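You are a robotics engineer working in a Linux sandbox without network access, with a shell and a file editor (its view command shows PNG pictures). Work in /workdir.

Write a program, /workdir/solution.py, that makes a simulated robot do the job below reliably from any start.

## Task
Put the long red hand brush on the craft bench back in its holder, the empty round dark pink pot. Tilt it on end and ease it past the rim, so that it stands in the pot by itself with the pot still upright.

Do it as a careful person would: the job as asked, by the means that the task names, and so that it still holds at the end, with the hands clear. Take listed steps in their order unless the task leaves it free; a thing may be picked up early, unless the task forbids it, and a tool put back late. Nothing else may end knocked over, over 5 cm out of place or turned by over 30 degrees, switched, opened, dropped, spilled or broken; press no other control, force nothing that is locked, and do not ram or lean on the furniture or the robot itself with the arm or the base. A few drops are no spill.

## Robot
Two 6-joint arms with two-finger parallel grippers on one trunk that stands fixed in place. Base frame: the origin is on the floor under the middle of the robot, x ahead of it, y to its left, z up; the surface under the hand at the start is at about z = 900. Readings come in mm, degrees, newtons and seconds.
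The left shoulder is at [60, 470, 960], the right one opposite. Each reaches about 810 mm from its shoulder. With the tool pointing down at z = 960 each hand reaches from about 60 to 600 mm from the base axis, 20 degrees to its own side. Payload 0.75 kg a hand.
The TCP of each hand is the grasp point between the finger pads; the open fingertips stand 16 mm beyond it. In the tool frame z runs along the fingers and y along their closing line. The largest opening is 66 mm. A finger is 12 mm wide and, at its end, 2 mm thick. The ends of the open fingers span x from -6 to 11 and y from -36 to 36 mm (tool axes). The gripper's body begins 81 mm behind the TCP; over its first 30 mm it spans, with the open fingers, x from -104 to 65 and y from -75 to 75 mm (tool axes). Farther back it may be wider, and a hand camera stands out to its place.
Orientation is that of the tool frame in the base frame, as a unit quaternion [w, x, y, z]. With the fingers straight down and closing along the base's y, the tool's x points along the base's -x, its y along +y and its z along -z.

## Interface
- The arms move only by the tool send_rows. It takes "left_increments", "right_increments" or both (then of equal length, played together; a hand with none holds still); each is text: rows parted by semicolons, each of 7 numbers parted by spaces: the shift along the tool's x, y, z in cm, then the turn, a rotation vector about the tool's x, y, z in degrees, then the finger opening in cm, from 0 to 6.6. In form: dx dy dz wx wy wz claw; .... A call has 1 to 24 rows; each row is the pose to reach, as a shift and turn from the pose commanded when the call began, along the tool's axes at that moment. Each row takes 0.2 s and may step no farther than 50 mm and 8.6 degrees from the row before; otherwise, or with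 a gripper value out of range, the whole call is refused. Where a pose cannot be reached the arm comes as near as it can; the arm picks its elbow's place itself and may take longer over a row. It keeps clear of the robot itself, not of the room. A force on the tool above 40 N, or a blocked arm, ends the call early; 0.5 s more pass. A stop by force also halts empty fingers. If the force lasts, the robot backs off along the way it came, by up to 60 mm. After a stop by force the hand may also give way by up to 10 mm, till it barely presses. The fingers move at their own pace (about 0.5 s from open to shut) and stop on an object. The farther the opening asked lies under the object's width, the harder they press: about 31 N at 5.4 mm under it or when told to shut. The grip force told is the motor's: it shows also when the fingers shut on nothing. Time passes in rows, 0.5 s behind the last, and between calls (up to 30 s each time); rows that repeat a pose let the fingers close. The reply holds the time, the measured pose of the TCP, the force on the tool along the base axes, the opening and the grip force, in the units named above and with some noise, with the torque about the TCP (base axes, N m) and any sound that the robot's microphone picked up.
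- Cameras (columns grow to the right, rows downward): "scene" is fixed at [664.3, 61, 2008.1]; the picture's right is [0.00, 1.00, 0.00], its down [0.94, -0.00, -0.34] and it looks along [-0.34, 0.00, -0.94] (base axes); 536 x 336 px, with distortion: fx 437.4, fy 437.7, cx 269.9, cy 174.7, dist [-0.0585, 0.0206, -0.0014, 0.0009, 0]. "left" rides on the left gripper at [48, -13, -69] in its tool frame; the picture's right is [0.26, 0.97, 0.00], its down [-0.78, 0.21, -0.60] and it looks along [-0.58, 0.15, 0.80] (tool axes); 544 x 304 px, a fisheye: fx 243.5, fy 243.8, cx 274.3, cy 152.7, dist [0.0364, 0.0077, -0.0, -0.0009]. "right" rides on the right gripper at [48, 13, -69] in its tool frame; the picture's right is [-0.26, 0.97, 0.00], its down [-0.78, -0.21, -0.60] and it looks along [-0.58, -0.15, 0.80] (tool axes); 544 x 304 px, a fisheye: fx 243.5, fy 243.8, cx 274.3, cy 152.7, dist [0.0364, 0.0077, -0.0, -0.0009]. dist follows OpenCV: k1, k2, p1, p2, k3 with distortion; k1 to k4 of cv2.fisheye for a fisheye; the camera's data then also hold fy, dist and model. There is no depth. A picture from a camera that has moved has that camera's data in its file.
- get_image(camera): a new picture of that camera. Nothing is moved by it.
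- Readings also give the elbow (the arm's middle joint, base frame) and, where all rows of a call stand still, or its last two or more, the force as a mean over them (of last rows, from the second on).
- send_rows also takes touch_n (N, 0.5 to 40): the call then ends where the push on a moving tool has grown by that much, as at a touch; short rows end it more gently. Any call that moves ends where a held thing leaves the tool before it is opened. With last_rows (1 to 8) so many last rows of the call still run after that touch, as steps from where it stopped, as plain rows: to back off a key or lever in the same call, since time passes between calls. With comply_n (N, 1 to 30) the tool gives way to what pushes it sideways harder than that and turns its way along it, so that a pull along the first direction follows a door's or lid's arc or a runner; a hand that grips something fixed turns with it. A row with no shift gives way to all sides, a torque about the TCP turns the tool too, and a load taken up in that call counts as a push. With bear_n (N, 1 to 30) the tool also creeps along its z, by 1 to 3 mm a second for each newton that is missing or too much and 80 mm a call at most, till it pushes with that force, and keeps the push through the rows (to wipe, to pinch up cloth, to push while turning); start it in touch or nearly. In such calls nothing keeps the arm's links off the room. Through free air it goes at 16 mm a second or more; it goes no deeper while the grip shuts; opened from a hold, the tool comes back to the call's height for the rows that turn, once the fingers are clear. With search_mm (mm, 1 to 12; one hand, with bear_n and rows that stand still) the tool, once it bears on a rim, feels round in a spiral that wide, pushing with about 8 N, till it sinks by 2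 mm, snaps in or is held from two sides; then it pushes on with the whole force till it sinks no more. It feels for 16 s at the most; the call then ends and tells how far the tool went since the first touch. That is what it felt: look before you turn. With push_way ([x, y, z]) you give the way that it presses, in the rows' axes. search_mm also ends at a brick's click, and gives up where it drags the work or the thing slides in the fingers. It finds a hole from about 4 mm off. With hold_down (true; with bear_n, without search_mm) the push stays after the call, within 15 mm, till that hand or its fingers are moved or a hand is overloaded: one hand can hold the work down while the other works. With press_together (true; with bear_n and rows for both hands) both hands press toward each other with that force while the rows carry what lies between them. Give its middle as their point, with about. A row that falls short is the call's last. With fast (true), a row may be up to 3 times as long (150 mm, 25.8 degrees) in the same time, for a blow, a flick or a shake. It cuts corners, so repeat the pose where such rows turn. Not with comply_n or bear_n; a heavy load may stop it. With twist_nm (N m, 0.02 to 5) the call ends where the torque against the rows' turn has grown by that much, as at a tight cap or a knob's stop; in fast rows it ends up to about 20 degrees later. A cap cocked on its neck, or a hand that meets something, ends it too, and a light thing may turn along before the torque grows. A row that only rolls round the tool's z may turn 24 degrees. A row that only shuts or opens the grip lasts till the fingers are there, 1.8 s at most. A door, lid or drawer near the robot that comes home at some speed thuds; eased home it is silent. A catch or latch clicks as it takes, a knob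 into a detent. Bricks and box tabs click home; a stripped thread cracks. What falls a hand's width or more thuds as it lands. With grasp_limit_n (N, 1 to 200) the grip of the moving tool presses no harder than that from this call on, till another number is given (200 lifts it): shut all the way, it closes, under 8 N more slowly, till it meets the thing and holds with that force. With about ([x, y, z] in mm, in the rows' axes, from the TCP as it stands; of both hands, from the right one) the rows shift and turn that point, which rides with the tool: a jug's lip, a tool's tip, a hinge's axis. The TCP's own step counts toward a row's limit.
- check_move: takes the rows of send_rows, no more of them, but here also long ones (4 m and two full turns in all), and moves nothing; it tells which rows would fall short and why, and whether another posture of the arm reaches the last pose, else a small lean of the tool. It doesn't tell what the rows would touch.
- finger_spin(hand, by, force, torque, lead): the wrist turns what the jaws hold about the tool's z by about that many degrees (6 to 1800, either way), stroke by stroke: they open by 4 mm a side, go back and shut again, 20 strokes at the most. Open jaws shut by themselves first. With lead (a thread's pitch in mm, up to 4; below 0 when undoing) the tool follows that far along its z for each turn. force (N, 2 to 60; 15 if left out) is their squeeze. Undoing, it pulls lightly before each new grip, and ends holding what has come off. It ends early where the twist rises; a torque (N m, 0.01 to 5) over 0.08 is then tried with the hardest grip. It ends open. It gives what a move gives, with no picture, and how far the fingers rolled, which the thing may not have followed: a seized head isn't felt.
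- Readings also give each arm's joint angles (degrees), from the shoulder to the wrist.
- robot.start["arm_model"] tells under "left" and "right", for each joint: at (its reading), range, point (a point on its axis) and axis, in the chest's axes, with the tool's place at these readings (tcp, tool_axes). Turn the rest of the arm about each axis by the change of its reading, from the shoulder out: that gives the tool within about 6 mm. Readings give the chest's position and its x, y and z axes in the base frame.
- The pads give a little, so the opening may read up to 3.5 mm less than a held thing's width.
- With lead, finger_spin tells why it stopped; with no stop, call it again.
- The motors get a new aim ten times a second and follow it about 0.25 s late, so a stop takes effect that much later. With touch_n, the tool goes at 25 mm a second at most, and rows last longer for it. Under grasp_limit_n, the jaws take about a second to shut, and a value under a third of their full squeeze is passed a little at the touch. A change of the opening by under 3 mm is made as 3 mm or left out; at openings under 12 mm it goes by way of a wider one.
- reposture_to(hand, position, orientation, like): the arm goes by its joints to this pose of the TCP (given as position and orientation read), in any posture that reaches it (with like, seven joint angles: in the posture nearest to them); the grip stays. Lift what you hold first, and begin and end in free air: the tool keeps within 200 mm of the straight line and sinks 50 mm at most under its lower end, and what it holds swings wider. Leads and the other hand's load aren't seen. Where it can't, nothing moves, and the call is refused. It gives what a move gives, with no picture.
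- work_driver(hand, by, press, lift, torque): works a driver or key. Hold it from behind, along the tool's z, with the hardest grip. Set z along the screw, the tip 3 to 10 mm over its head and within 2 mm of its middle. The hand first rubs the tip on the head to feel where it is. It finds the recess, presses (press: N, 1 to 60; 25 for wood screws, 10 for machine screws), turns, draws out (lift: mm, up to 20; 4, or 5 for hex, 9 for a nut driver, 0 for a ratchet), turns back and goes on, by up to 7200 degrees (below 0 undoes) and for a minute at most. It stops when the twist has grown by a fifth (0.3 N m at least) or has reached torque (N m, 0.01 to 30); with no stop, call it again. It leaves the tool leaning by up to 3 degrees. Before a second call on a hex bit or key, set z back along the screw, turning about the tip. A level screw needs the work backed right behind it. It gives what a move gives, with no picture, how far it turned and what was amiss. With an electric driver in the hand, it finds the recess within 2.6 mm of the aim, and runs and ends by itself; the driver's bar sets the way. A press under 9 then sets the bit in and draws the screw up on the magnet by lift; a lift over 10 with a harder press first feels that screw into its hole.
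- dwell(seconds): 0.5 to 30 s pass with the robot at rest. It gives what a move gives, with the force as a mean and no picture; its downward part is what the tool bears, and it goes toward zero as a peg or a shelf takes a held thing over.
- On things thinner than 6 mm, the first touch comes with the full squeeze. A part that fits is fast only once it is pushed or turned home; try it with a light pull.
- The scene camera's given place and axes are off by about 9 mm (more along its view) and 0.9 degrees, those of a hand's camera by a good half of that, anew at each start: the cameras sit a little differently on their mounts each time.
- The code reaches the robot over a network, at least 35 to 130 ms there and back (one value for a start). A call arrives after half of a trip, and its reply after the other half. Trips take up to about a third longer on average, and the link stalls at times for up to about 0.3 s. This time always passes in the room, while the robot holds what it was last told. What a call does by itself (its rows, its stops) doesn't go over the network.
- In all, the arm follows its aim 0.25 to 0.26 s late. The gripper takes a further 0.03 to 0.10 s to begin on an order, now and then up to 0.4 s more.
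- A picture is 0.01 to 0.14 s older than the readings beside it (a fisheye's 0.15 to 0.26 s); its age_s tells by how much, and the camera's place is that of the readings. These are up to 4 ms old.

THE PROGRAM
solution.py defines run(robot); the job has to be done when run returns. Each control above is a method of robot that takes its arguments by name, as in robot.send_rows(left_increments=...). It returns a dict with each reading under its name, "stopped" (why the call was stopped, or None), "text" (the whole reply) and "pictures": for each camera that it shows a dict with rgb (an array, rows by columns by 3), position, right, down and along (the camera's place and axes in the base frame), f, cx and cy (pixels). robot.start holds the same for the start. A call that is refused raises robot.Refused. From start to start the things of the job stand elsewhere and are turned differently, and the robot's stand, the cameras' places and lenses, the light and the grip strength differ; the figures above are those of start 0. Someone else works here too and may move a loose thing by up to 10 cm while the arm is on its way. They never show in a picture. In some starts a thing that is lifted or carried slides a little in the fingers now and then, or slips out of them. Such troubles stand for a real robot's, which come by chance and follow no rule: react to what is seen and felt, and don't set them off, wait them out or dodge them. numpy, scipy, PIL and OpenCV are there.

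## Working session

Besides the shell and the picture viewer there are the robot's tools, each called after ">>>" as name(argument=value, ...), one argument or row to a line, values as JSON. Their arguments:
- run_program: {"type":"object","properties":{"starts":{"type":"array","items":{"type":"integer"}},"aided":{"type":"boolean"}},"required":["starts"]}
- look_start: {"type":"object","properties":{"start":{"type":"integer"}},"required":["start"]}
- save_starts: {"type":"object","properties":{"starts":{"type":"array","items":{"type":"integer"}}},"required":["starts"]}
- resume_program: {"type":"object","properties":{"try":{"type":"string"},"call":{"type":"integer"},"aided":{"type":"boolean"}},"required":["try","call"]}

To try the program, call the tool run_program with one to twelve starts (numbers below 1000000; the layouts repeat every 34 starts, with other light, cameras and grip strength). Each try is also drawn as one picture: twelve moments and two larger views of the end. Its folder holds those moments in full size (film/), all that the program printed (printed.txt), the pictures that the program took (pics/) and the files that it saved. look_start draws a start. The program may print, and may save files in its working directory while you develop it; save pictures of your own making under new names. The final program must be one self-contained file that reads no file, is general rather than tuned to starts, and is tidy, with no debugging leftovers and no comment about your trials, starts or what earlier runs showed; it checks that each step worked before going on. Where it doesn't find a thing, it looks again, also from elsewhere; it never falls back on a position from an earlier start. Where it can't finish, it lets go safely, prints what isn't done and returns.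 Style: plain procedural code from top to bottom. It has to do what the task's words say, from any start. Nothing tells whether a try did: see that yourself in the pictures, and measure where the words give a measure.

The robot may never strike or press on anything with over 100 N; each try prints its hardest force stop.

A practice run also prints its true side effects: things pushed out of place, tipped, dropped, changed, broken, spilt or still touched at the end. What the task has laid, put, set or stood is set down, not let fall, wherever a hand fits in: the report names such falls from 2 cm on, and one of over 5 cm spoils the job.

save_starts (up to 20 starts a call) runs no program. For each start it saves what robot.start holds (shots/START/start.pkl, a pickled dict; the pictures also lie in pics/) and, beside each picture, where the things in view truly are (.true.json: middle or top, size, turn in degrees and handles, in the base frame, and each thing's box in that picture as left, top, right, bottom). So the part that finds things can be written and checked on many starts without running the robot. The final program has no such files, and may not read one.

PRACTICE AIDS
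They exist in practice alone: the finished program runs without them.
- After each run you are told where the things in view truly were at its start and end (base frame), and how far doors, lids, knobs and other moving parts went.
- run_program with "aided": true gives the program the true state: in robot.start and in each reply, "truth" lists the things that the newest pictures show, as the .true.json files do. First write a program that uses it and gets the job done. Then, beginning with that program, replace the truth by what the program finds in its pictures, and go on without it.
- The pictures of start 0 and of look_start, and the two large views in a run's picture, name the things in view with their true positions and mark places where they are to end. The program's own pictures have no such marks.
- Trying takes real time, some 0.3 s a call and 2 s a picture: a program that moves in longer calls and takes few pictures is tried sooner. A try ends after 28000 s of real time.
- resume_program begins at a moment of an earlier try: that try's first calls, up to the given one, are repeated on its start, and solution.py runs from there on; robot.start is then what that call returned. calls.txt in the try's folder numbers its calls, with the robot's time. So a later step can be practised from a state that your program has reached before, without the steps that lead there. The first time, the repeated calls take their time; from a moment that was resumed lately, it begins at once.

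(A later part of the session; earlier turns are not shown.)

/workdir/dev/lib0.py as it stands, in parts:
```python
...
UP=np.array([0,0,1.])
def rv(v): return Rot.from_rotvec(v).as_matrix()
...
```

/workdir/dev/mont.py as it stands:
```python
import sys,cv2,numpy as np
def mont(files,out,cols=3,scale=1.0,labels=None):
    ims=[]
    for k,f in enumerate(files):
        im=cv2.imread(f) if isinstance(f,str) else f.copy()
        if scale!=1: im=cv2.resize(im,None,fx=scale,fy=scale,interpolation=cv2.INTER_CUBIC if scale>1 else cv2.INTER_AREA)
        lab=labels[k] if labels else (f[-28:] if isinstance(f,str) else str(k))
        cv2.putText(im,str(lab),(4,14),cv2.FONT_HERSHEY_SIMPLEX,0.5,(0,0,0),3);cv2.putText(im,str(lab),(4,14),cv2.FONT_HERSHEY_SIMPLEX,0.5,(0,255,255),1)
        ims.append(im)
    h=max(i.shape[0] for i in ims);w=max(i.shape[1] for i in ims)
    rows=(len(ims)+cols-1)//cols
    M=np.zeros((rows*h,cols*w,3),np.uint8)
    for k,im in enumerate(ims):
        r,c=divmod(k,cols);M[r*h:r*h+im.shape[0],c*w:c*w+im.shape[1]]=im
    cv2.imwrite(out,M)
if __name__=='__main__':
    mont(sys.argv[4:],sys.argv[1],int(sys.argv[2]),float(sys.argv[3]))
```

```bash
cd /workdir/runs/003_start0; ls . pics film; cut -c1-420 printed.txt | head -90; cat calls.txt | cut -c1-150
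```

```text
.:
calls.txt
film
film.png
log.pkl
pics
printed.txt
solution.py

film:
00_0s.png
01_6s.png
02_6s.png
03_12s.png
04_18s.png
05_18s.png
06_23s.png
07_23s.png
08_29s.png
09_37s.png
10_37s.png
11_37s.png

pics:
000_left.json
000_left.png
000_right.json
000_right.png
000_scene.json
000_scene.png
003_right.json
003_right.png
005_right.json
005_right.png
008_right.json
008_right.png
010_right.json
010_right.png
012_right.json
012_right.png
015_right.json
015_right.png
017_right.json
017_right.png
020_left.json
020_left.png
036_right.json
036_right.png
/workdir/runs/003_start0 True
refused top0 it found no way there; nothing moved
top90 [ 444. -331. 1068.] (array([  1.2,   3.8, -12.3]), array([-0.7,  1.8, -0.3])) [39.2, -1.0, 0.0, 102.8, -45.0, 69.8, -96.2] 2.7 [11.5, 11.9, 2.5] []
s90 [ 508. -371. 1023.] (array([-2. ,  0.2, -6.5]), array([-0.4,  0.7,  0.1])) [12.6, 20.1, 0.0, 70.8, -0.2, 89.7, -135.5] 4.5 [-20.1, -4.1, -7.9] []
s90b [ 543. -400. 1000.] (array([-1.3,  1. , -7.1]), array([-0.3,  0.7, -0.1])) [3.8, 42.0, 0.0, 41.0, 12.3, 113.6, -140.8] 6.1 [-30.9, -1.1, -9.6] []
e0 [ 342. -399. 1064.] (array([ 2.7,  0.3, -7.2]), array([-0.2,  1.7,  0.2])) [14.0, -11.2, 0.0, 102.9, 0.2, 90.0, -44.3] 8.2 [12.7, 2.4, 6.8] []
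s-90 [ 376. -235. 1023.] (array([-2.7, -3.4, -6. ]), array([-0.7,  1.2, -0. ])) [36.4, 7.2, 0.0, 89.2, 0.2, 85.0, 68.4] 10.6 [-11.6, -10.9, -4.7] []
s-90b [ 341. -206. 1000.] (array([  1. ,   0.1, -12.7]), array([-1.3,  1.7, -0.3])) [52.9, 6.1, 0.0, 98.6, -19.8, 76.4, 89.7] 11.9 [10.6, 13.6, 3.0] []
top-90 [ 440. -275. 1068.] (array([-0.7,  0.5, -6.9]), array([-0.7,  1. , -0.3])) [13.7, 34.1, 0.0, 51.0, 37.5, 124.4, 59.9] 14.0 [-26.3, -5.4, -9.1] []
taken
['stopped', 'text', 'taken', 'truth', 'pictures']
refused pot1 it found no way there; nothing moved
pot2 [ 344.  206. 1114.] (array([-0.9,  2.9, -4.3]), array([0.8, 1. , 0.6])) [42.7, 6.8, 0.0, 72.0, 0.0, 102.4, -26.7] 15.8 [-10.9, 9.8, -8.1] []
100 (array([-0.4, -0.6, -0.9]), array([-0.6, -0. ,  0.2])) 19.1 [14.7, 3.3, 5.1] []
40 (array([-1.1,  1.6,  8.3]), array([ 0.6, -1.4,  0.2])) 20.7 [6.2, 2.3, 6.8] []
40 (array([-0.1,  0.2,  3.6]), array([ 0.3, -0.9,  0.1])) 21.7 [0.8, 0.9, 5.1] []
0 (array([ 0.6, -0. ,  0.5]), array([-0. ,  0.3, -0.1])) 23.1 [2.5, 0.6, 6.8] []
0 (array([ 0. , -0.6, -1. ]), array([-0.1,  0.2, -0.1])) 24.1 [4.7, 0.7, 6.4] []
time: 24.1
left_position: [343.5, 207.0, 1109.8]
left_orientation: [-0.007, 0.572, 0.82, 0.001]
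left_wrist_force: [-6.1, 6.0, -2.2]
left_ft_torque: [0.19, 0.19, 0.04]
left_finger_gap: 66.0
left_grip_force: 0.1
left_joint angles: [42.8, 7.0, 0.0, 71.7, 0.0, 102.1, -27.0]
left_elbow: [130.2, 405.1, 1250.9]
right_position: [423.5, -333.3, 957.0]
right_orientation: [0.074, -0.482, 0.872, 0.042]
right_wrist_force: [4.7, 0.7, 6.4]
right_ft_torque: [-0.03, 0.45, 0.03]
right_finger_gap: 66.0
right_grip_force: 0.0
right_joint angles: [17.3, 4.0, 0.0, 105.7, 7.1, 63.2, -43.4]
right_elbow: [137.0, -445.9, 1254.9]
right joints allow a turn about the tool's z of: [210.0, -130.0]
chest position: [0.1, -0.1, 960.0]
chest axes: [[1.0, 0.0, 0.0], [0.0, 1.0, 0.0], [0.0, 0.0, 1.0]]
time: 25.9
left_position: [343.6, 206.9, 1109.8]
left_orientation: [-0.007, 0.572, 0.82, 0.001]
left_wrist_force: [-4.9, 5.0, -2.0]
left_mean force: [-5.3, 5.09, -2.45]
left_ft_torque: [0.18, 0.16, 0.01]
left_finger_gap: 66.0
left_grip_force: 0.1
left_joint angles: [42.8, 7.0, 0.0, 71.7, 0.0, 102.1, -27.0]
left_elbow: [130.2, 405.1, 1250.9]
right_position: [422.9, -332.9, 955.9]
right_orientation: [0.073, -0.481, 0.873, 0.043]
right_wrist_force: [-2.0, -1.5, 1.8]
right_mean force: [1.57, 0.09, 3.98]
right_ft_torque: [0.22, -0.04, -0.06]
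right_finger_gap: 20.0
right_grip_force: 31.2
right_joint angles: [17.3, 4.0, 0.0, 105.9, 7.3, 63.0, -43.4]
right_elbow: [137.0, -445.9, 1254.9]
right joints allow a turn about the tool's z of: [210.0, -130.0]
chest position: [0.1, -0.1, 960.0]
chest axes: [[1.0, 0.0, 0.0], [0.0, 1.0, 0.0], [0.0, 0.0, 1.0]]
30 (array([ -3.3,  -1.7, -18.6]), array([-0.9,  2.3,  0.2])) 27.4 [0.0, -0.3, -11.8] 20.0 30.8 [{'name': 'hand brush', 'centre': [439.0, -305.0, 952.0], 'size': [284.0, 36.0, 78.0], 'yaw': 59.0, 'tilt': 2, 'foot_top_z': [908.0, 995.0], 'handles': [[396.0, -377.0, 979.0]]}, {'name': 'pen pot', 'centre': [450.0, 50.0, 955.0], 'size': [100.0, 100.0, 110.0], 'yaw': 180.0, 'tilt': 0, 'foot_top_z': [900.0, 1010.0]}, {'name
100 (array([ 0.1, -0. ,  1.1]), array([0. , 0.2, 0. ])) 29.4 [-0.9, -0.7, -11.8] 20.0 30.5 [{'name': 'hand brush', 'centre': [444.0, -304.0, 1042.0], 'size': [284.0, 36.0, 78.0], 'yaw': 58.0, 'tilt': 0, 'foot_top_z': [1003.0, 1081.0], 'handles': [[399.0, -376.0, 1066.0]]}, {'name': 'pen pot', 'centre': [450.0, 50.0, 955.0], 'size': [100.0, 100.0, 110.0], 'yaw': 180.0, 'tilt': 0, 'foot_top_z': [900.0, 1010.0]}, {'name
200 (array([-5.4, -2.6, 11.7]), array([ 0.4, -2. ,  0.1])) 31.6 [-15.3, -4.6, -19.2] 20.0 30.9 [{'name': 'hand brush', 'centre': [439.0, -306.0, 1154.0], 'size': [284.0, 36.0, 78.0], 'yaw': 57.0, 'tilt': 2, 'foot_top_z': [1111.0, 1196.0], 'handles': [[393.0, -378.0, 1176.0]]}, {'name': 'pen pot', 'centre': [450.0, 50.0, 955.0], 'size': [100.0, 100.0, 110.0], 'yaw': 180.0, 'tilt': 0, 'foot_top_z': [900.0, 1010.0]}, {'
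time: 37.2
left_position: [344.1, 206.2, 1109.5]
left_orientation: [-0.006, 0.573, 0.82, 0.0]
left_wrist_force: [-3.4, 3.0, -1.2]
left_mean force: [-3.29, 3.26, -1.15]
left_ft_torque: [0.11, 0.08, 0.04]
left_finger_gap: 66.0
left_grip_force: 0.0
left_joint angles: [42.9, 7.1, 0.0, 71.6, 0.0, 102.1, -27.0]
left_elbow: [130.1, 404.9, 1249.8]
right_position: [418.6, -335.1, 1170.7]
right_orientation: [0.094, -0.484, 0.869, 0.038]
right_wrist_force: [-10.5, -3.3, -12.0]
right_mean force: [-13.32, -4.23, -14.75]
right_ft_torque: [-0.08, -0.18, -0.02]
right_finger_gap: 20.0
right_grip_force: 31.0
right_joint angles: [17.3, 1.9, 0.0, 66.9, 6.5, 101.4, -39.1]
right_elbow: [125.8, -448.9, 1258.1]
chest position: [0.1, -0.1, 960.0]
chest axes: [[1.0, 0.0, 0.0], [0.0, 1.0, 0.0], [0.0, 0.0, 1.0]]
[{'name': 'hand brush', 'centre': [440.0, -306.0, 1155.0], 'size': [284.0, 36.0, 78.0], 'yaw': 57.0, 'tilt': 2, 'foot_top_z': [1113.0, 1196.0], 'handles': [[393.0, -377.0, 1177.0]]}, {'name': 'pen pot', 'centre': [450.0, 50.0, 955.0], 'size': [100.0, 100.0, 110.0], 'yaw': 180.0, 'tilt': 0, 'foot_top_z': [900.0, 1010.0]}, {'name': 'paint dauber', 'centre': [430.0, 250.0, 955.0], 'size': [42.0, 42.0, 110.0], 'yaw': 180
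Traceback (most recent call last):
1 2.7 s reposture_to
2 2.8 s get_image
3 4.5 s reposture_to
4 4.7 s get_image
5 6.1 s reposture_to
6 6.2 s get_image
7 8.2 s reposture_to
8 8.3 s get_image
9 10.6 s reposture_to
10 10.7 s get_image
11 11.9 s reposture_to
12 12.0 s get_image
13 14.0 s reposture_to
14 14.1 s get_image
15 15.8 s reposture_to
16 15.9 s get_image
17 18.1 s reposture_to
18 19.1 s send_rows
19 20.7 s send_rows
20 21.7 s send_rows
21 23.1 s send_rows
22 24.1 s send_rows
23 25.9 s send_rows
24 27.4 s send_rows
25 29.4 s send_rows
26 31.6 s send_rows
27 37.2 s dwell
28 37.3 s get_image
```

```bash
cd /workdir; python3 dev/mont.py dev/m1.png 3 1 $(ls runs/003_start0/pics/*.png | grep -v 000_)
```

```text
(no output)
```

View /workdir/dev/m1.png

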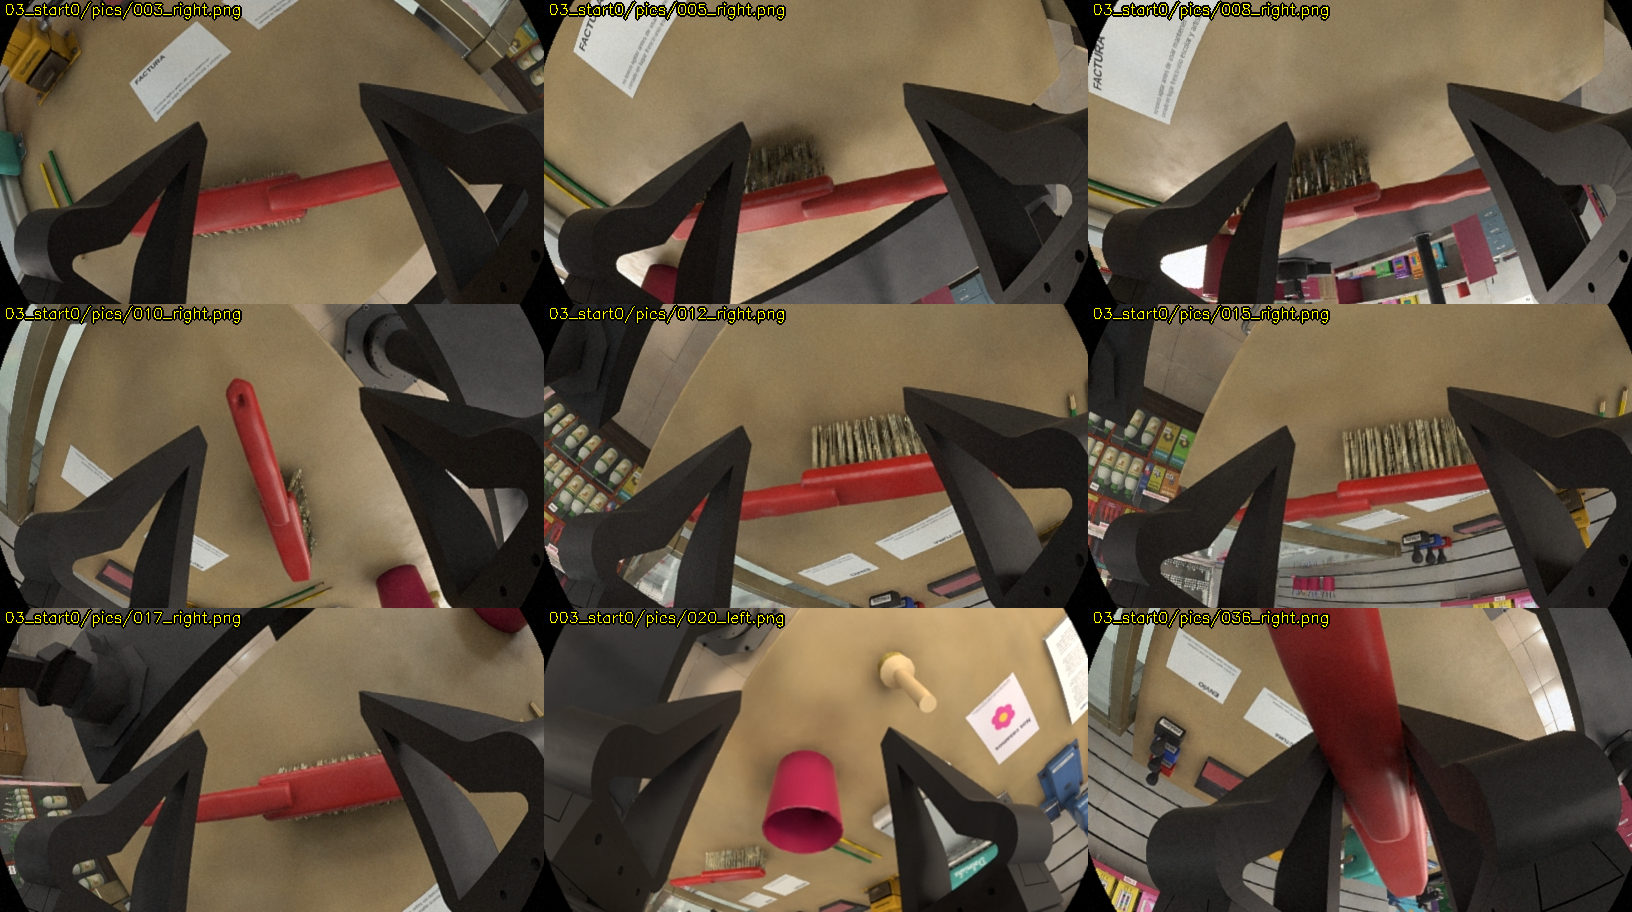

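```bash
cd /workdir; cat > dev/col.py <<'E'
import cv2,json,numpy as np
for i in range(40):
    s=f'{i:2d} '
    for c in ['scene','right','left']:
        im=cv2.imread(f'shots/{i}/pics/000_{c}.png')[:,:,::-1].astype(float)
        im=cv2.GaussianBlur(im,(0,0),0.8)
        for t in json.load(open(f'shots/{i}/pics/000_{c}.true.json'))['things']:
            if t['name'] not in('hand brush','pen pot') or (c=='left' and t['name']=='hand brush'): continue
            if 'box' not in t: s+='|'+' '*24;continue
            b=np.clip(t['box'],0,None);p=im[b[1]:b[3],b[0]:b[2]]
            R,G,B=p[...,0],p[...,1],p[...,2]
            red=(R-G)/(R+G+10);m=cv2.erode((red>.35).astype(np.uint8),np.ones((3,3)))>0 if p.size else np.zeros(0)
            if m.sum()<30: s+='|'+' '*24;continue
            h=((B-G)/(R-G+1))[m]
            s+='|%s r%.2f h%5.2f %5.2f %5.2f'%(t['name'][0],np.percentile(red[m],50),*np.percentile(h,[10,50,90]))
            if t['name']=='hand brush':
                mm=(red<.3)&(R>70); s+=' b%.2f'%np.median(red[mm])
    print(s)
E
python3 dev/col.py
```

```text
 0 |h r0.49 h-0.06 -0.05 -0.04 b0.09|p r0.48 h 0.10  0.18  0.26|h r0.51 h-0.07 -0.05 -0.03 b0.08|p r0.51 h 0.12  0.16  0.25|p r0.59 h 0.16  0.21  0.27
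 1 |h r0.47 h-0.06 -0.04 -0.03 b0.09|p r0.53 h 0.18  0.29  0.34|h r0.49 h-0.05 -0.04 -0.03 b0.06|p r0.51 h 0.14  0.20  0.28|p r0.56 h 0.19  0.26  0.33
 2 |h r0.48 h-0.06 -0.04 -0.02 b0.13|p r0.73 h 0.14  0.23  0.29|h r0.51 h-0.09 -0.06 -0.04 b0.12|p r0.57 h 0.11  0.16  0.20|p r0.56 h 0.22  0.27  0.35
 3 |h r0.49 h-0.07 -0.05 -0.04 b0.09|p r0.49 h 0.06  0.14  0.22|h r0.50 h-0.06 -0.05 -0.04 b0.08|p r0.51 h 0.14  0.17  0.20|p r0.58 h 0.23  0.27  0.33
 4 |h r0.47 h-0.09 -0.07 -0.06 b0.14|p r0.54 h 0.07  0.12  0.22|h r0.53 h-0.08 -0.06 -0.04 b0.07|p r0.50 h 0.06  0.20  0.27|p r0.57 h 0.17  0.22  0.29
 5 |h r0.49 h-0.09 -0.08 -0.07 b0.07|p r0.44 h 0.05  0.13  0.29|h r0.50 h-0.09 -0.06 -0.05 b0.08|                        |p r0.56 h 0.15  0.21  0.23
 6 |h r0.48 h-0.07 -0.05 -0.04 b0.19|p r0.67 h 0.06  0.17  0.26|h r0.51 h-0.08 -0.05 -0.03 b0.08|p r0.52 h 0.14  0.17  0.24|p r0.58 h 0.26  0.29  0.34
 7 |h r0.45 h-0.05 -0.04 -0.03 b0.05|p r0.45 h 0.17  0.27  0.33|h r0.50 h-0.05 -0.04 -0.03 b0.06|p r0.52 h 0.16  0.21  0.30|p r0.55 h 0.23  0.27  0.36
 8 |h r0.49 h-0.09 -0.07 -0.06 b0.09|p r0.64 h 0.06  0.14  0.22|h r0.49 h-0.10 -0.07 -0.06 b0.07|p r0.48 h 0.08  0.12  0.15|p r0.57 h 0.20  0.24  0.26
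 9 |h r0.49 h-0.08 -0.06 -0.06 b0.09|p r0.61 h 0.05  0.13  0.19|h r0.51 h-0.09 -0.06 -0.05 b0.13|p r0.52 h 0.13  0.18  0.26|p r0.59 h 0.20  0.23  0.27
10 |h r0.48 h-0.06 -0.05 -0.04 b0.08|p r0.58 h 0.08  0.19  0.25|h r0.50 h-0.05 -0.04 -0.03 b0.07|p r0.48 h 0.14  0.18  0.20|p r0.57 h 0.18  0.22  0.29
11 |h r0.52 h-0.12 -0.09 -0.08 b0.13|p r0.51 h 0.02  0.07  0.19|h r0.51 h-0.08 -0.06 -0.05 b0.09|p r0.54 h 0.11  0.16  0.21|p r0.58 h 0.18  0.22  0.29
12 |h r0.50 h-0.08 -0.06 -0.05 b0.08|p r0.60 h 0.11  0.20  0.30|h r0.49 h-0.06 -0.05 -0.04 b0.07|                        |p r0.58 h 0.21  0.25  0.30
13 |h r0.48 h-0.06 -0.05 -0.04 b0.07|p r0.71 h 0.10  0.17  0.24|h r0.51 h-0.10 -0.07 -0.06 b0.12|p r0.55 h 0.02  0.09  0.12|p r0.59 h 0.17  0.22  0.28
14 |h r0.50 h-0.06 -0.05 -0.03 b0.08|p r0.50 h 0.14  0.21  0.30|h r0.49 h-0.07 -0.04 -0.03 b0.08|                        |p r0.57 h 0.22  0.27  0.35
15 |h r0.48 h-0.05 -0.04 -0.03 b0.09|p r0.66 h 0.12  0.20  0.25|h r0.50 h-0.04 -0.02 -0.01 b0.09|p r0.55 h 0.16  0.22  0.29|p r0.58 h 0.18  0.22  0.30
16 |h r0.47 h-0.05 -0.03 -0.02 b0.08|p r0.57 h 0.21  0.28  0.32|h r0.51 h-0.05 -0.03 -0.02 b0.08|                        |p r0.55 h 0.19  0.24  0.33
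17 |h r0.47 h-0.05 -0.04 -0.03 b0.06|p r0.45 h 0.15  0.25  0.30|h r0.48 h-0.06 -0.04 -0.02 b0.07|                        |p r0.52 h 0.21  0.25  0.27
18 |h r0.50 h-0.08 -0.07 -0.06 b0.09|p r0.48 h 0.10  0.17  0.28|h r0.50 h-0.07 -0.05 -0.04 b0.07|p r0.52 h 0.11  0.17  0.26|p r0.58 h 0.16  0.21  0.28
19 |h r0.51 h-0.06 -0.05 -0.03 b0.09|p r0.62 h 0.01  0.13  0.23|h r0.51 h-0.06 -0.05 -0.04 b0.07|p r0.51 h 0.14  0.17  0.21|p r0.56 h 0.23  0.28  0.30
20 |h r0.49 h-0.07 -0.05 -0.04 b0.08|p r0.59 h 0.08  0.19  0.28|h r0.49 h-0.06 -0.04 -0.03 b0.06|p r0.47 h 0.15  0.18  0.20|p r0.57 h 0.20  0.25  0.32
21 |h r0.51 h-0.07 -0.05 -0.04 b0.09|p r0.52 h 0.06  0.15  0.23|h r0.50 h-0.05 -0.04 -0.03 b0.07|p r0.53 h 0.14  0.18  0.26|p r0.60 h 0.20  0.23  0.30
22 |h r0.47 h-0.08 -0.07 -0.06 b0.08|p r0.50 h 0.05  0.14  0.23|h r0.51 h-0.07 -0.06 -0.05 b0.08|p r0.51 h 0.10  0.14  0.24|p r0.60 h 0.15  0.19  0.27
23 |h r0.47 h-0.04 -0.04 -0.03 b0.06|p r0.56 h 0.17  0.25  0.31|h r0.49 h-0.07 -0.05 -0.03 b0.06|                        |p r0.55 h 0.24  0.29  0.38
24 |h r0.53 h-0.06 -0.04 -0.03 b0.09|p r0.55 h 0.11  0.18  0.30|h r0.46 h-0.10 -0.06 -0.04 b0.08|                        |p r0.59 h 0.22  0.25  0.33
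25 |h r0.47 h-0.06 -0.05 -0.04 b0.06|p r0.59 h 0.16  0.27  0.32|h r0.50 h-0.04 -0.02 -0.01 b0.07|p r0.47 h 0.13  0.16  0.19|p r0.59 h 0.20  0.23  0.30
26 |h r0.46 h-0.05 -0.04 -0.02 b0.07|p r0.71 h 0.11  0.19  0.25|h r0.45 h-0.11 -0.07 -0.06 b0.10|                        |p r0.64 h 0.17  0.25  0.33
27 |h r0.49 h-0.07 -0.06 -0.05 b0.07|p r0.47 h 0.09  0.18  0.27|h r0.49 h-0.07 -0.05 -0.04 b0.06|                        |p r0.59 h 0.17  0.21  0.28
28 |h r0.48 h-0.09 -0.07 -0.06 b0.08|p r0.63 h 0.10  0.21  0.30|h r0.50 h-0.10 -0.08 -0.06 b0.11|                        |p r0.57 h 0.17  0.21  0.24
29 |h r0.51 h-0.08 -0.07 -0.06 b0.09|p r0.46 h 0.07  0.14  0.25|h r0.52 h-0.09 -0.06 -0.05 b0.09|p r0.56 h 0.10  0.16  0.24|p r0.59 h 0.12  0.17  0.24
30 |h r0.50 h-0.09 -0.07 -0.06 b0.09|p r0.55 h 0.06  0.17  0.24|h r0.53 h-0.07 -0.06 -0.05 b0.10|p r0.55 h 0.11  0.17  0.27|p r0.59 h 0.16  0.21  0.31
31 |h r0.49 h-0.06 -0.05 -0.04 b0.07|p r0.49 h 0.11  0.22  0.32|h r0.51 h-0.07 -0.06 -0.04 b0.09|p r0.55 h 0.15  0.19  0.22|p r0.54 h 0.15  0.19  0.20
32 |h r0.53 h-0.09 -0.08 -0.07 b0.11|p r0.51 h 0.05  0.11  0.23|h r0.54 h-0.09 -0.07 -0.06 b0.11|p r0.48 h 0.04  0.10  0.12|p r0.64 h 0.11  0.15  0.23
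33 |h r0.49 h-0.08 -0.07 -0.05 b0.11|p r0.69 h-0.02  0.09  0.17|h r0.47 h-0.12 -0.04 -0.02 b0.08|p r0.53 h 0.10  0.14  0.17|p r0.58 h 0.14  0.18  0.22
34 |h r0.53 h-0.08 -0.07 -0.05 b0.09|p r0.53 h 0.08  0.15  0.26|h r0.50 h-0.11 -0.08 -0.06 b0.08|p r0.52 h 0.08  0.12  0.19|p r0.60 h 0.15  0.18  0.27
35 |h r0.48 h-0.07 -0.05 -0.04 b0.07|p r0.60 h 0.09  0.20  0.30|h r0.50 h-0.08 -0.06 -0.05 b0.08|p r0.55 h 0.09  0.15  0.27|p r0.58 h 0.19  0.24  0.33
36 |h r0.50 h-0.06 -0.05 -0.04 b0.09|p r0.70 h 0.12  0.20  0.25|h r0.50 h-0.08 -0.05 -0.03 b0.10|                        |p r0.57 h 0.17  0.21  0.24
37 |h r0.48 h-0.07 -0.05 -0.04 b0.09|p r0.52 h 0.10  0.19  0.29|h r0.47 h-0.09 -0.05 -0.02 b0.07|p r0.52 h 0.11  0.14  0.17|p r0.56 h 0.20  0.24  0.28
38 |h r0.47 h-0.08 -0.07 -0.05 b0.06|p r0.73 h 0.12  0.18  0.23|h r0.45 h-0.12 -0.06 -0.04 b0.15|                        |p r0.56 h 0.23  0.28  0.33
39 |h r0.53 h-0.10 -0.08 -0.07 b0.09|p r0.50 h 0.03  0.10  0.20|h r0.53 h-0.11 -0.08 -0.07 b0.10|                        |p r0.54 h 0.06  0.10  0.13
```

```bash
cd /workdir; cat > dev/ba.py <<'E'
import sys,json,pickle,cv2,numpy as np
sys.path.insert(0,'dev')
from lib0 import *
from mont import mont
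from scipy.ndimage import map_coordinates
from scipy.optimize import least_squares
def K(c): return np.array([[c['f'],0,c['cx']],[0,c['fy'],c['cy']],[0,0,1.]])
def axes(c): return Rot.from_matrix(np.column_stack([c['right'],c['down'],c['along']])).as_matrix()
def rays(c,px):
    px=np.asarray(px,float)
    if c['model']=='fisheye':
        u=(px-[c['cx'],c['cy']])/[c['f'],c['fy']];rd=np.linalg.norm(u,axis=1)+1e-9
        th=np.linspace(0,1.6,800);k=c['dist'];t=np.interp(rd,th*(1+k[0]*th**2+k[1]*th**4+k[2]*th**6+k[3]*th**8),th)
        d=np.c_[u*(np.sin(t)/rd)[:,None],np.cos(t)]
    else:
        u=cv2.undistortPoints(px[:,None],K(c),np.array(c['dist']))[:,0];d=np.c_[u,np.ones(len(u))];d/=np.linalg.norm(d,axis=1)[:,None]
    return d@axes(c).T
def project(c,P):
    v=(P-c['position'])@axes(c)
    if c['model']=='fisheye':
        r=np.hypot(v[:,0],v[:,1])+1e-9;th=np.arctan2(r,v[:,2]);k=c['dist'];rd=th*(1+k[0]*th**2+k[1]*th**4+k[2]*th**6+k[3]*th**8)
        return v[:,:2]*(rd/r)[:,None]*[c['f'],c['fy']]+[c['cx'],c['cy']]
    return cv2.projectPoints(v,np.zeros(3),np.zeros(3),K(c),np.array(c['dist']))[0][:,0]
def edges(c,box,pot=False):
    im=cv2.GaussianBlur(c['rgb'].astype(np.float32),(0,0),0.7);R,G,B=cv2.split(im)
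    red=(R-G)/(R+G+10);h=(B-G)/(abs(R-G)+1);lin=R-1.25*G
    m=(red>.3)&(lin>12)&((h>.03) if pot else (h<.03))
    k=np.zeros_like(m);b=np.clip(np.array(box)+[-4,-4,4,4],0,None);k[b[1]:b[3],b[0]:b[2]]=1;m&=k
    m=cv2.morphologyEx(m.astype(np.uint8),cv2.MORPH_OPEN,np.ones((3,3)))
    cs=[x[:,0] for x in cv2.findContours(m,cv2.RETR_EXTERNAL,cv2.CHAIN_APPROX_NONE)[0] if len(x)>25]
    if not cs: return None
    P=np.vstack(cs).astype(float);T=np.vstack([np.roll(x,-3,0)-np.roll(x,3,0) for x in cs]).astype(float)
    N=np.c_[-T[:,1],T[:,0]]/(np.linalg.norm(T,axis=1)[:,None]+1e-9)
    s=np.arange(-3.5,4.01,.5);Q=P[:,None]+s[None,:,None]*N[:,None]
    f=lambda I:map_coordinates(I,[Q[...,1],Q[...,0]],order=1,cval=0)
    L=f(lin);a=L[:,:2].mean(1);b=L[:,-2:].mean(1)
    fr=np.clip((L-b[:,None])/np.maximum(a-b,1)[:,None],0,1)
    E=P+N*(s[0]-.25+.5*fr.sum(1))[:,None]
    ro,go,bo=[f(I)[:,-2:].mean(1) for I in(R,G,B)]
    good=(a-b>15)&(f(red)[:,-1]<.25)&((ro>95)|(ro-bo>.25*ro+3))
    return E,good
BX=np.array([-25,10,45,80,110,128,142.]);HX=np.array([-142,-135,-125,-110,-95,-80,-65,-50,-35,-20,6.])
def rbox(q,r):
    q=q+r; return np.linalg.norm(np.maximum(q,0),axis=-1)+np.minimum(q.max(-1),0)-r
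def unpack(s):
    n=len(BX);m=len(HX)
    return dict(bw=s[:n],hw=s[n:n+m],hlo=s[n+m:n+2*m],hhi=s[n+2*m:n+3*m],blo=s[-6],bhi=s[-5],bx0=s[-4],hx1=s[-3],br=s[-2],hr=s[-1])
def sdf(P,s):
    S=unpack(s);x,y,z=P[...,0],abs(P[...,1]),P[...,2]
    d1=rbox(np.stack([y-np.interp(x,BX,S['bw']),np.maximum(S['blo']-z,z-S['bhi'])],-1),S['br'])
    d1=rbox(np.stack([d1,np.maximum(S['bx0']-x,x-142)],-1),1.)
    d2=rbox(np.stack([y-np.interp(x,HX,S['hw']),np.maximum(np.interp(x,HX,S['hlo'])-z,z-np.interp(x,HX,S['hhi']))],-1),S['hr'])
    d2=rbox(np.stack([d2,np.maximum(-142-x,x-S['hx1'])],-1),1.)
    return np.minimum(d1,d2)
if __name__=='__main__':
    s0=np.r_[[16,18,18,18,17,15,13],[5,9,11,11,11,11,11,11,11,11,11],np.interp(HX,[-142,-85,6],[66,55,48]),np.interp(HX,[-142,-85,6],[78,71,64]),44,60,-22,6,4,5]
    V=[]
    for tag,r in pickle.load(open('runs/003_start0/log.pkl','rb')):
        if 'right' in r['pictures'] and tag not in('dwell','start'):
            t=[t for t in r['truth'] if t['name']=='hand brush'][0];c=r['pictures']['right']
            Rb=rv(UP*np.radians(t['yaw']));o=np.array(t['centre'])-[0,0,39]
            px=project(c,np.array([[x,y,z] for x in np.linspace(-150,150,9) for y in(-22,22) for z in(38,80)])@Rb.T+o)
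            V.append((c,t,np.r_[px.min(0),px.max(0)].astype(int)))
    for i in range(40):
        d=pickle.load(open(f'shots/{i}/start.pkl','rb'))
        t=[t for t in json.load(open(f'shots/{i}/pics/000_right.true.json'))['things'] if t['name']=='hand brush'][0]
        if d['right_position'][1]>-400: V.append((d['pictures']['right'],t,t['box']))
    D=[]
    for c,t,box in V:
        E,g=edges(c,box);Rb=rv(UP*np.radians(t['yaw']));o=np.array(t['centre'])-[0,0,39]
        D.append(dict(c=c,E=E,g=g,o=(c['position']-o)@Rb,d=rays(c,E)@Rb,x=np.zeros(6),Rb=Rb))
    s=s0.copy();ns=len(s)
    for it in range(45):
        sc=max(0.8,25*.75**it);n=ns+6*len(D);H=np.zeros((n,n));b=np.zeros(n);tot=[]
        for k,v in enumerate(D):
            o=v['o']+v['x'][:3];d=v['d']@rv(v['x'][3:]).T
            dist=np.linalg.norm(o-[0,0,55]);ts=np.linspace(max(dist-150,20),dist+150,60)[None]+np.zeros((len(d),1))
            t=ts[np.arange(len(d)),sdf(o+ts[...,None]*d[:,None],s).argmin(1)]
            ts=t[:,None]+np.linspace(-5,5,21);t=ts[np.arange(len(d)),sdf(o+ts[...,None]*d[:,None],s).argmin(1)]
            P=o+t[:,None]*d;e=sdf(P,s);G=np.stack([sdf(P+u*.5,s)-sdf(P-u*.5,s) for u in np.eye(3)],1);G-=d*(G*d).sum(1)[:,None]
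            J=np.zeros((len(d),n));J[:,ns+6*k:ns+6*k+6]=np.c_[G,np.cross(P-o,G)]
            if it>12: J[:,:ns]=np.stack([(sdf(P,s+u*.1)-e)/.1 for u in np.eye(ns)],1)
            f=243/t;e=e*f;J*=f[:,None];w=1/(1+(e/sc)**2)**2*(v['g']|(e>0))/sc**2*.3
            H+=J.T@(J*w[:,None]);b+=J.T@(w*e);v['e']=e;tot.append(np.median(abs(e[v['g']])))
        pr=np.r_[np.ones(ns)/3**2,np.tile([1/36]*3+[1/.05**2]*3,len(D))];x=np.r_[s-s0,np.concatenate([v['x'] for v in D])]
        dx=-np.linalg.solve(H+np.diag(pr),b+pr*x);s+=dx[:ns]
        for k,v in enumerate(D): v['x']+=dx[ns+6*k:ns+6*k+6]
        if it%5==4: print(it,np.round(np.mean(tot),3))
    for k,v in unpack(s).items(): print(k,np.round(v,1))
    ims=[]
    for v,t in zip(D,tot):
        print(np.round(v['Rb']@v['x'][:3],1),np.round(np.degrees(v['Rb']@v['x'][3:]),1),round(t,2))
        im=cv2.resize(v['c']['rgb'][:,:,::-1],None,fx=1.5,fy=1.5)
        for p,g,e in zip(v['E'],v['g'],v['e']): cv2.circle(im,tuple(((p+.5)*1.5).astype(int)),0,(255,0,0) if not g else (0,255,0) if abs(e)<1 else (0,255,255),-1)
        ims.append(im)
    mont([ims[i] for i in(1,2,3,5,7,8)],'dev/m1.png',2)
E
time python3 dev/ba.py
```

```text
4 0.597
9 0.447
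14 0.169
19 0.137
24 0.135
29 0.174
34 0.135
39 0.134
44 0.133
bw [16.2 16.6 16.5 16.6 16.2 13.8 11.6]
hw [-0.2  8.9  9.8  9.9 10.3 10.5 10.7 10.9 10.7 10.8 10.9]
hlo [66.4 62.7 60.  57.6 57.6 55.4 54.9 54.1 52.3 51.7 48. ]
hhi [70.4 72.8 74.6 74.8 73.2 73.1 71.9 70.4 70.4 68.7 66.3]
blo 47.0
bhi 58.8
bx0 -17.9
hx1 6.4
br -1.5
hr 5.4
[2.7 2.2 1.9] [-1.1 -1.3 -0.6] 0.15
[-3.7  2.1 -0.1] [-2.7  0.9 -1.2] 0.2
[-2.4  5.3 -0.9] [-3.   2.3 -0.1] 0.5
[5.9 2.1 1.3] [-3.3  0.   1.4] 0.19
[ 0.5 -5.2  1.5] [-2.9 -0.7  2.5] 0.16
[ 6.7 -0.6  6.1] [-3.   0.   0.7] 0.19
[-1.2 -2.4 -6.2] [-2.3 -0.2  1.5] 0.16
[ 1.7 -1.1  0.5] [-2.9 -1.4 -0.2] 0.1
[1.8 1.2 2. ] [-1.3 -2.  -2.7] 0.13
[-3.6  0.3  3.8] [ 2.  -0.3  0.2] 0.11
[-1.8 -0.2 -2.3] [ 2.   2.1 -0.8] 0.12
[7.4 1.6 2. ] [ 0.3  0.2 -0.3] 0.16
[-2.9 -1.7 -0.3] [-1.9  2.3  2.4] 0.14
[-3.1  3.4  3.5] [ 2.  -1.2  2.2] 0.09
[-0.5  0.2 -2.4] [1.4 1.3 2.9] 0.15
[-4.7  1.5  2.6] [0.2 1.3 1.3] 0.09
[-0.7  0.6  0.5] [ 0.9  0.1 -0.7] 0.07
[-8.2  0.1  5.7] [ 3.  -1.3 -2.1] 0.1
[ 2.8 -1.3 -1.2] [-1.4 -0.9  0.3] 0.1
[ 0.3 -0.4  0.3] [-1.2 -0.5 -0.3] 0.13
[ 0.7  0.9 -0.2] [-1.   1.1  3.6] 0.11
[ 0.5 -0.1 -5.5] [0.6 0.7 3.4] 0.1
[-4.5  1.2  3.9] [0.6 0.  4.4] 0.13
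[-1.5  3.1  1.6] [ 2.8 -0.8  2.4] 0.08
[-3.4 -1.7  2.6] [-2.1  2.1 -0.2] 0.12
[ 0.7 -0.2  3.2] [-2.3 -2.   1.2] 0.11
[-1.6 -0.6  1.4] [-1.1  0.2  1.7] 0.1
[ 1.3 -1.2  1.2] [-3.6  0.1  0.3] 0.12
[-3.5 -1.1  2.8] [-1.4 -1.1 -0.3] 0.14
[-6.   0.4  3.8] [ 2.3  3.3 -2.7] 0.11
[-0.4 -1.7 -1.6] [-2.2 -3.4 -3.4] 0.12
[ 1.5 -0.9 -2. ] [-2.4 -0.6  1. ] 0.11
[-1.3  0.8 -1.5] [0.8 2.3 0.9] 0.11
[ 1.8 -0.2 -1.4] [-1.9 -1.1  1.8] 0.14
[-5.3  2.8  2.5] [ 2.9  2.  -4.2] 0.13
[-5.   2.4  2. ] [ 1.7  0.5 -1.9] 0.11
[-6.1  7.6  5.1] [3.9 1.2 2.5] 0.14
[-1.1  0.1  4. ] [-2.6 -1.7  0.1] 0.09
[ 1.3 -1.5 -5.5] [-2.3 -2.3 -2. ] 0.13
[-0.   0.7 -1. ] [2.9 1.2 0.5] 0.09
[-4.3  0.7  2.7] [-1.8  1.9  2.4] 0.1
real	0m28.164s
user	0m54.849s
sys	0m0.276s
```

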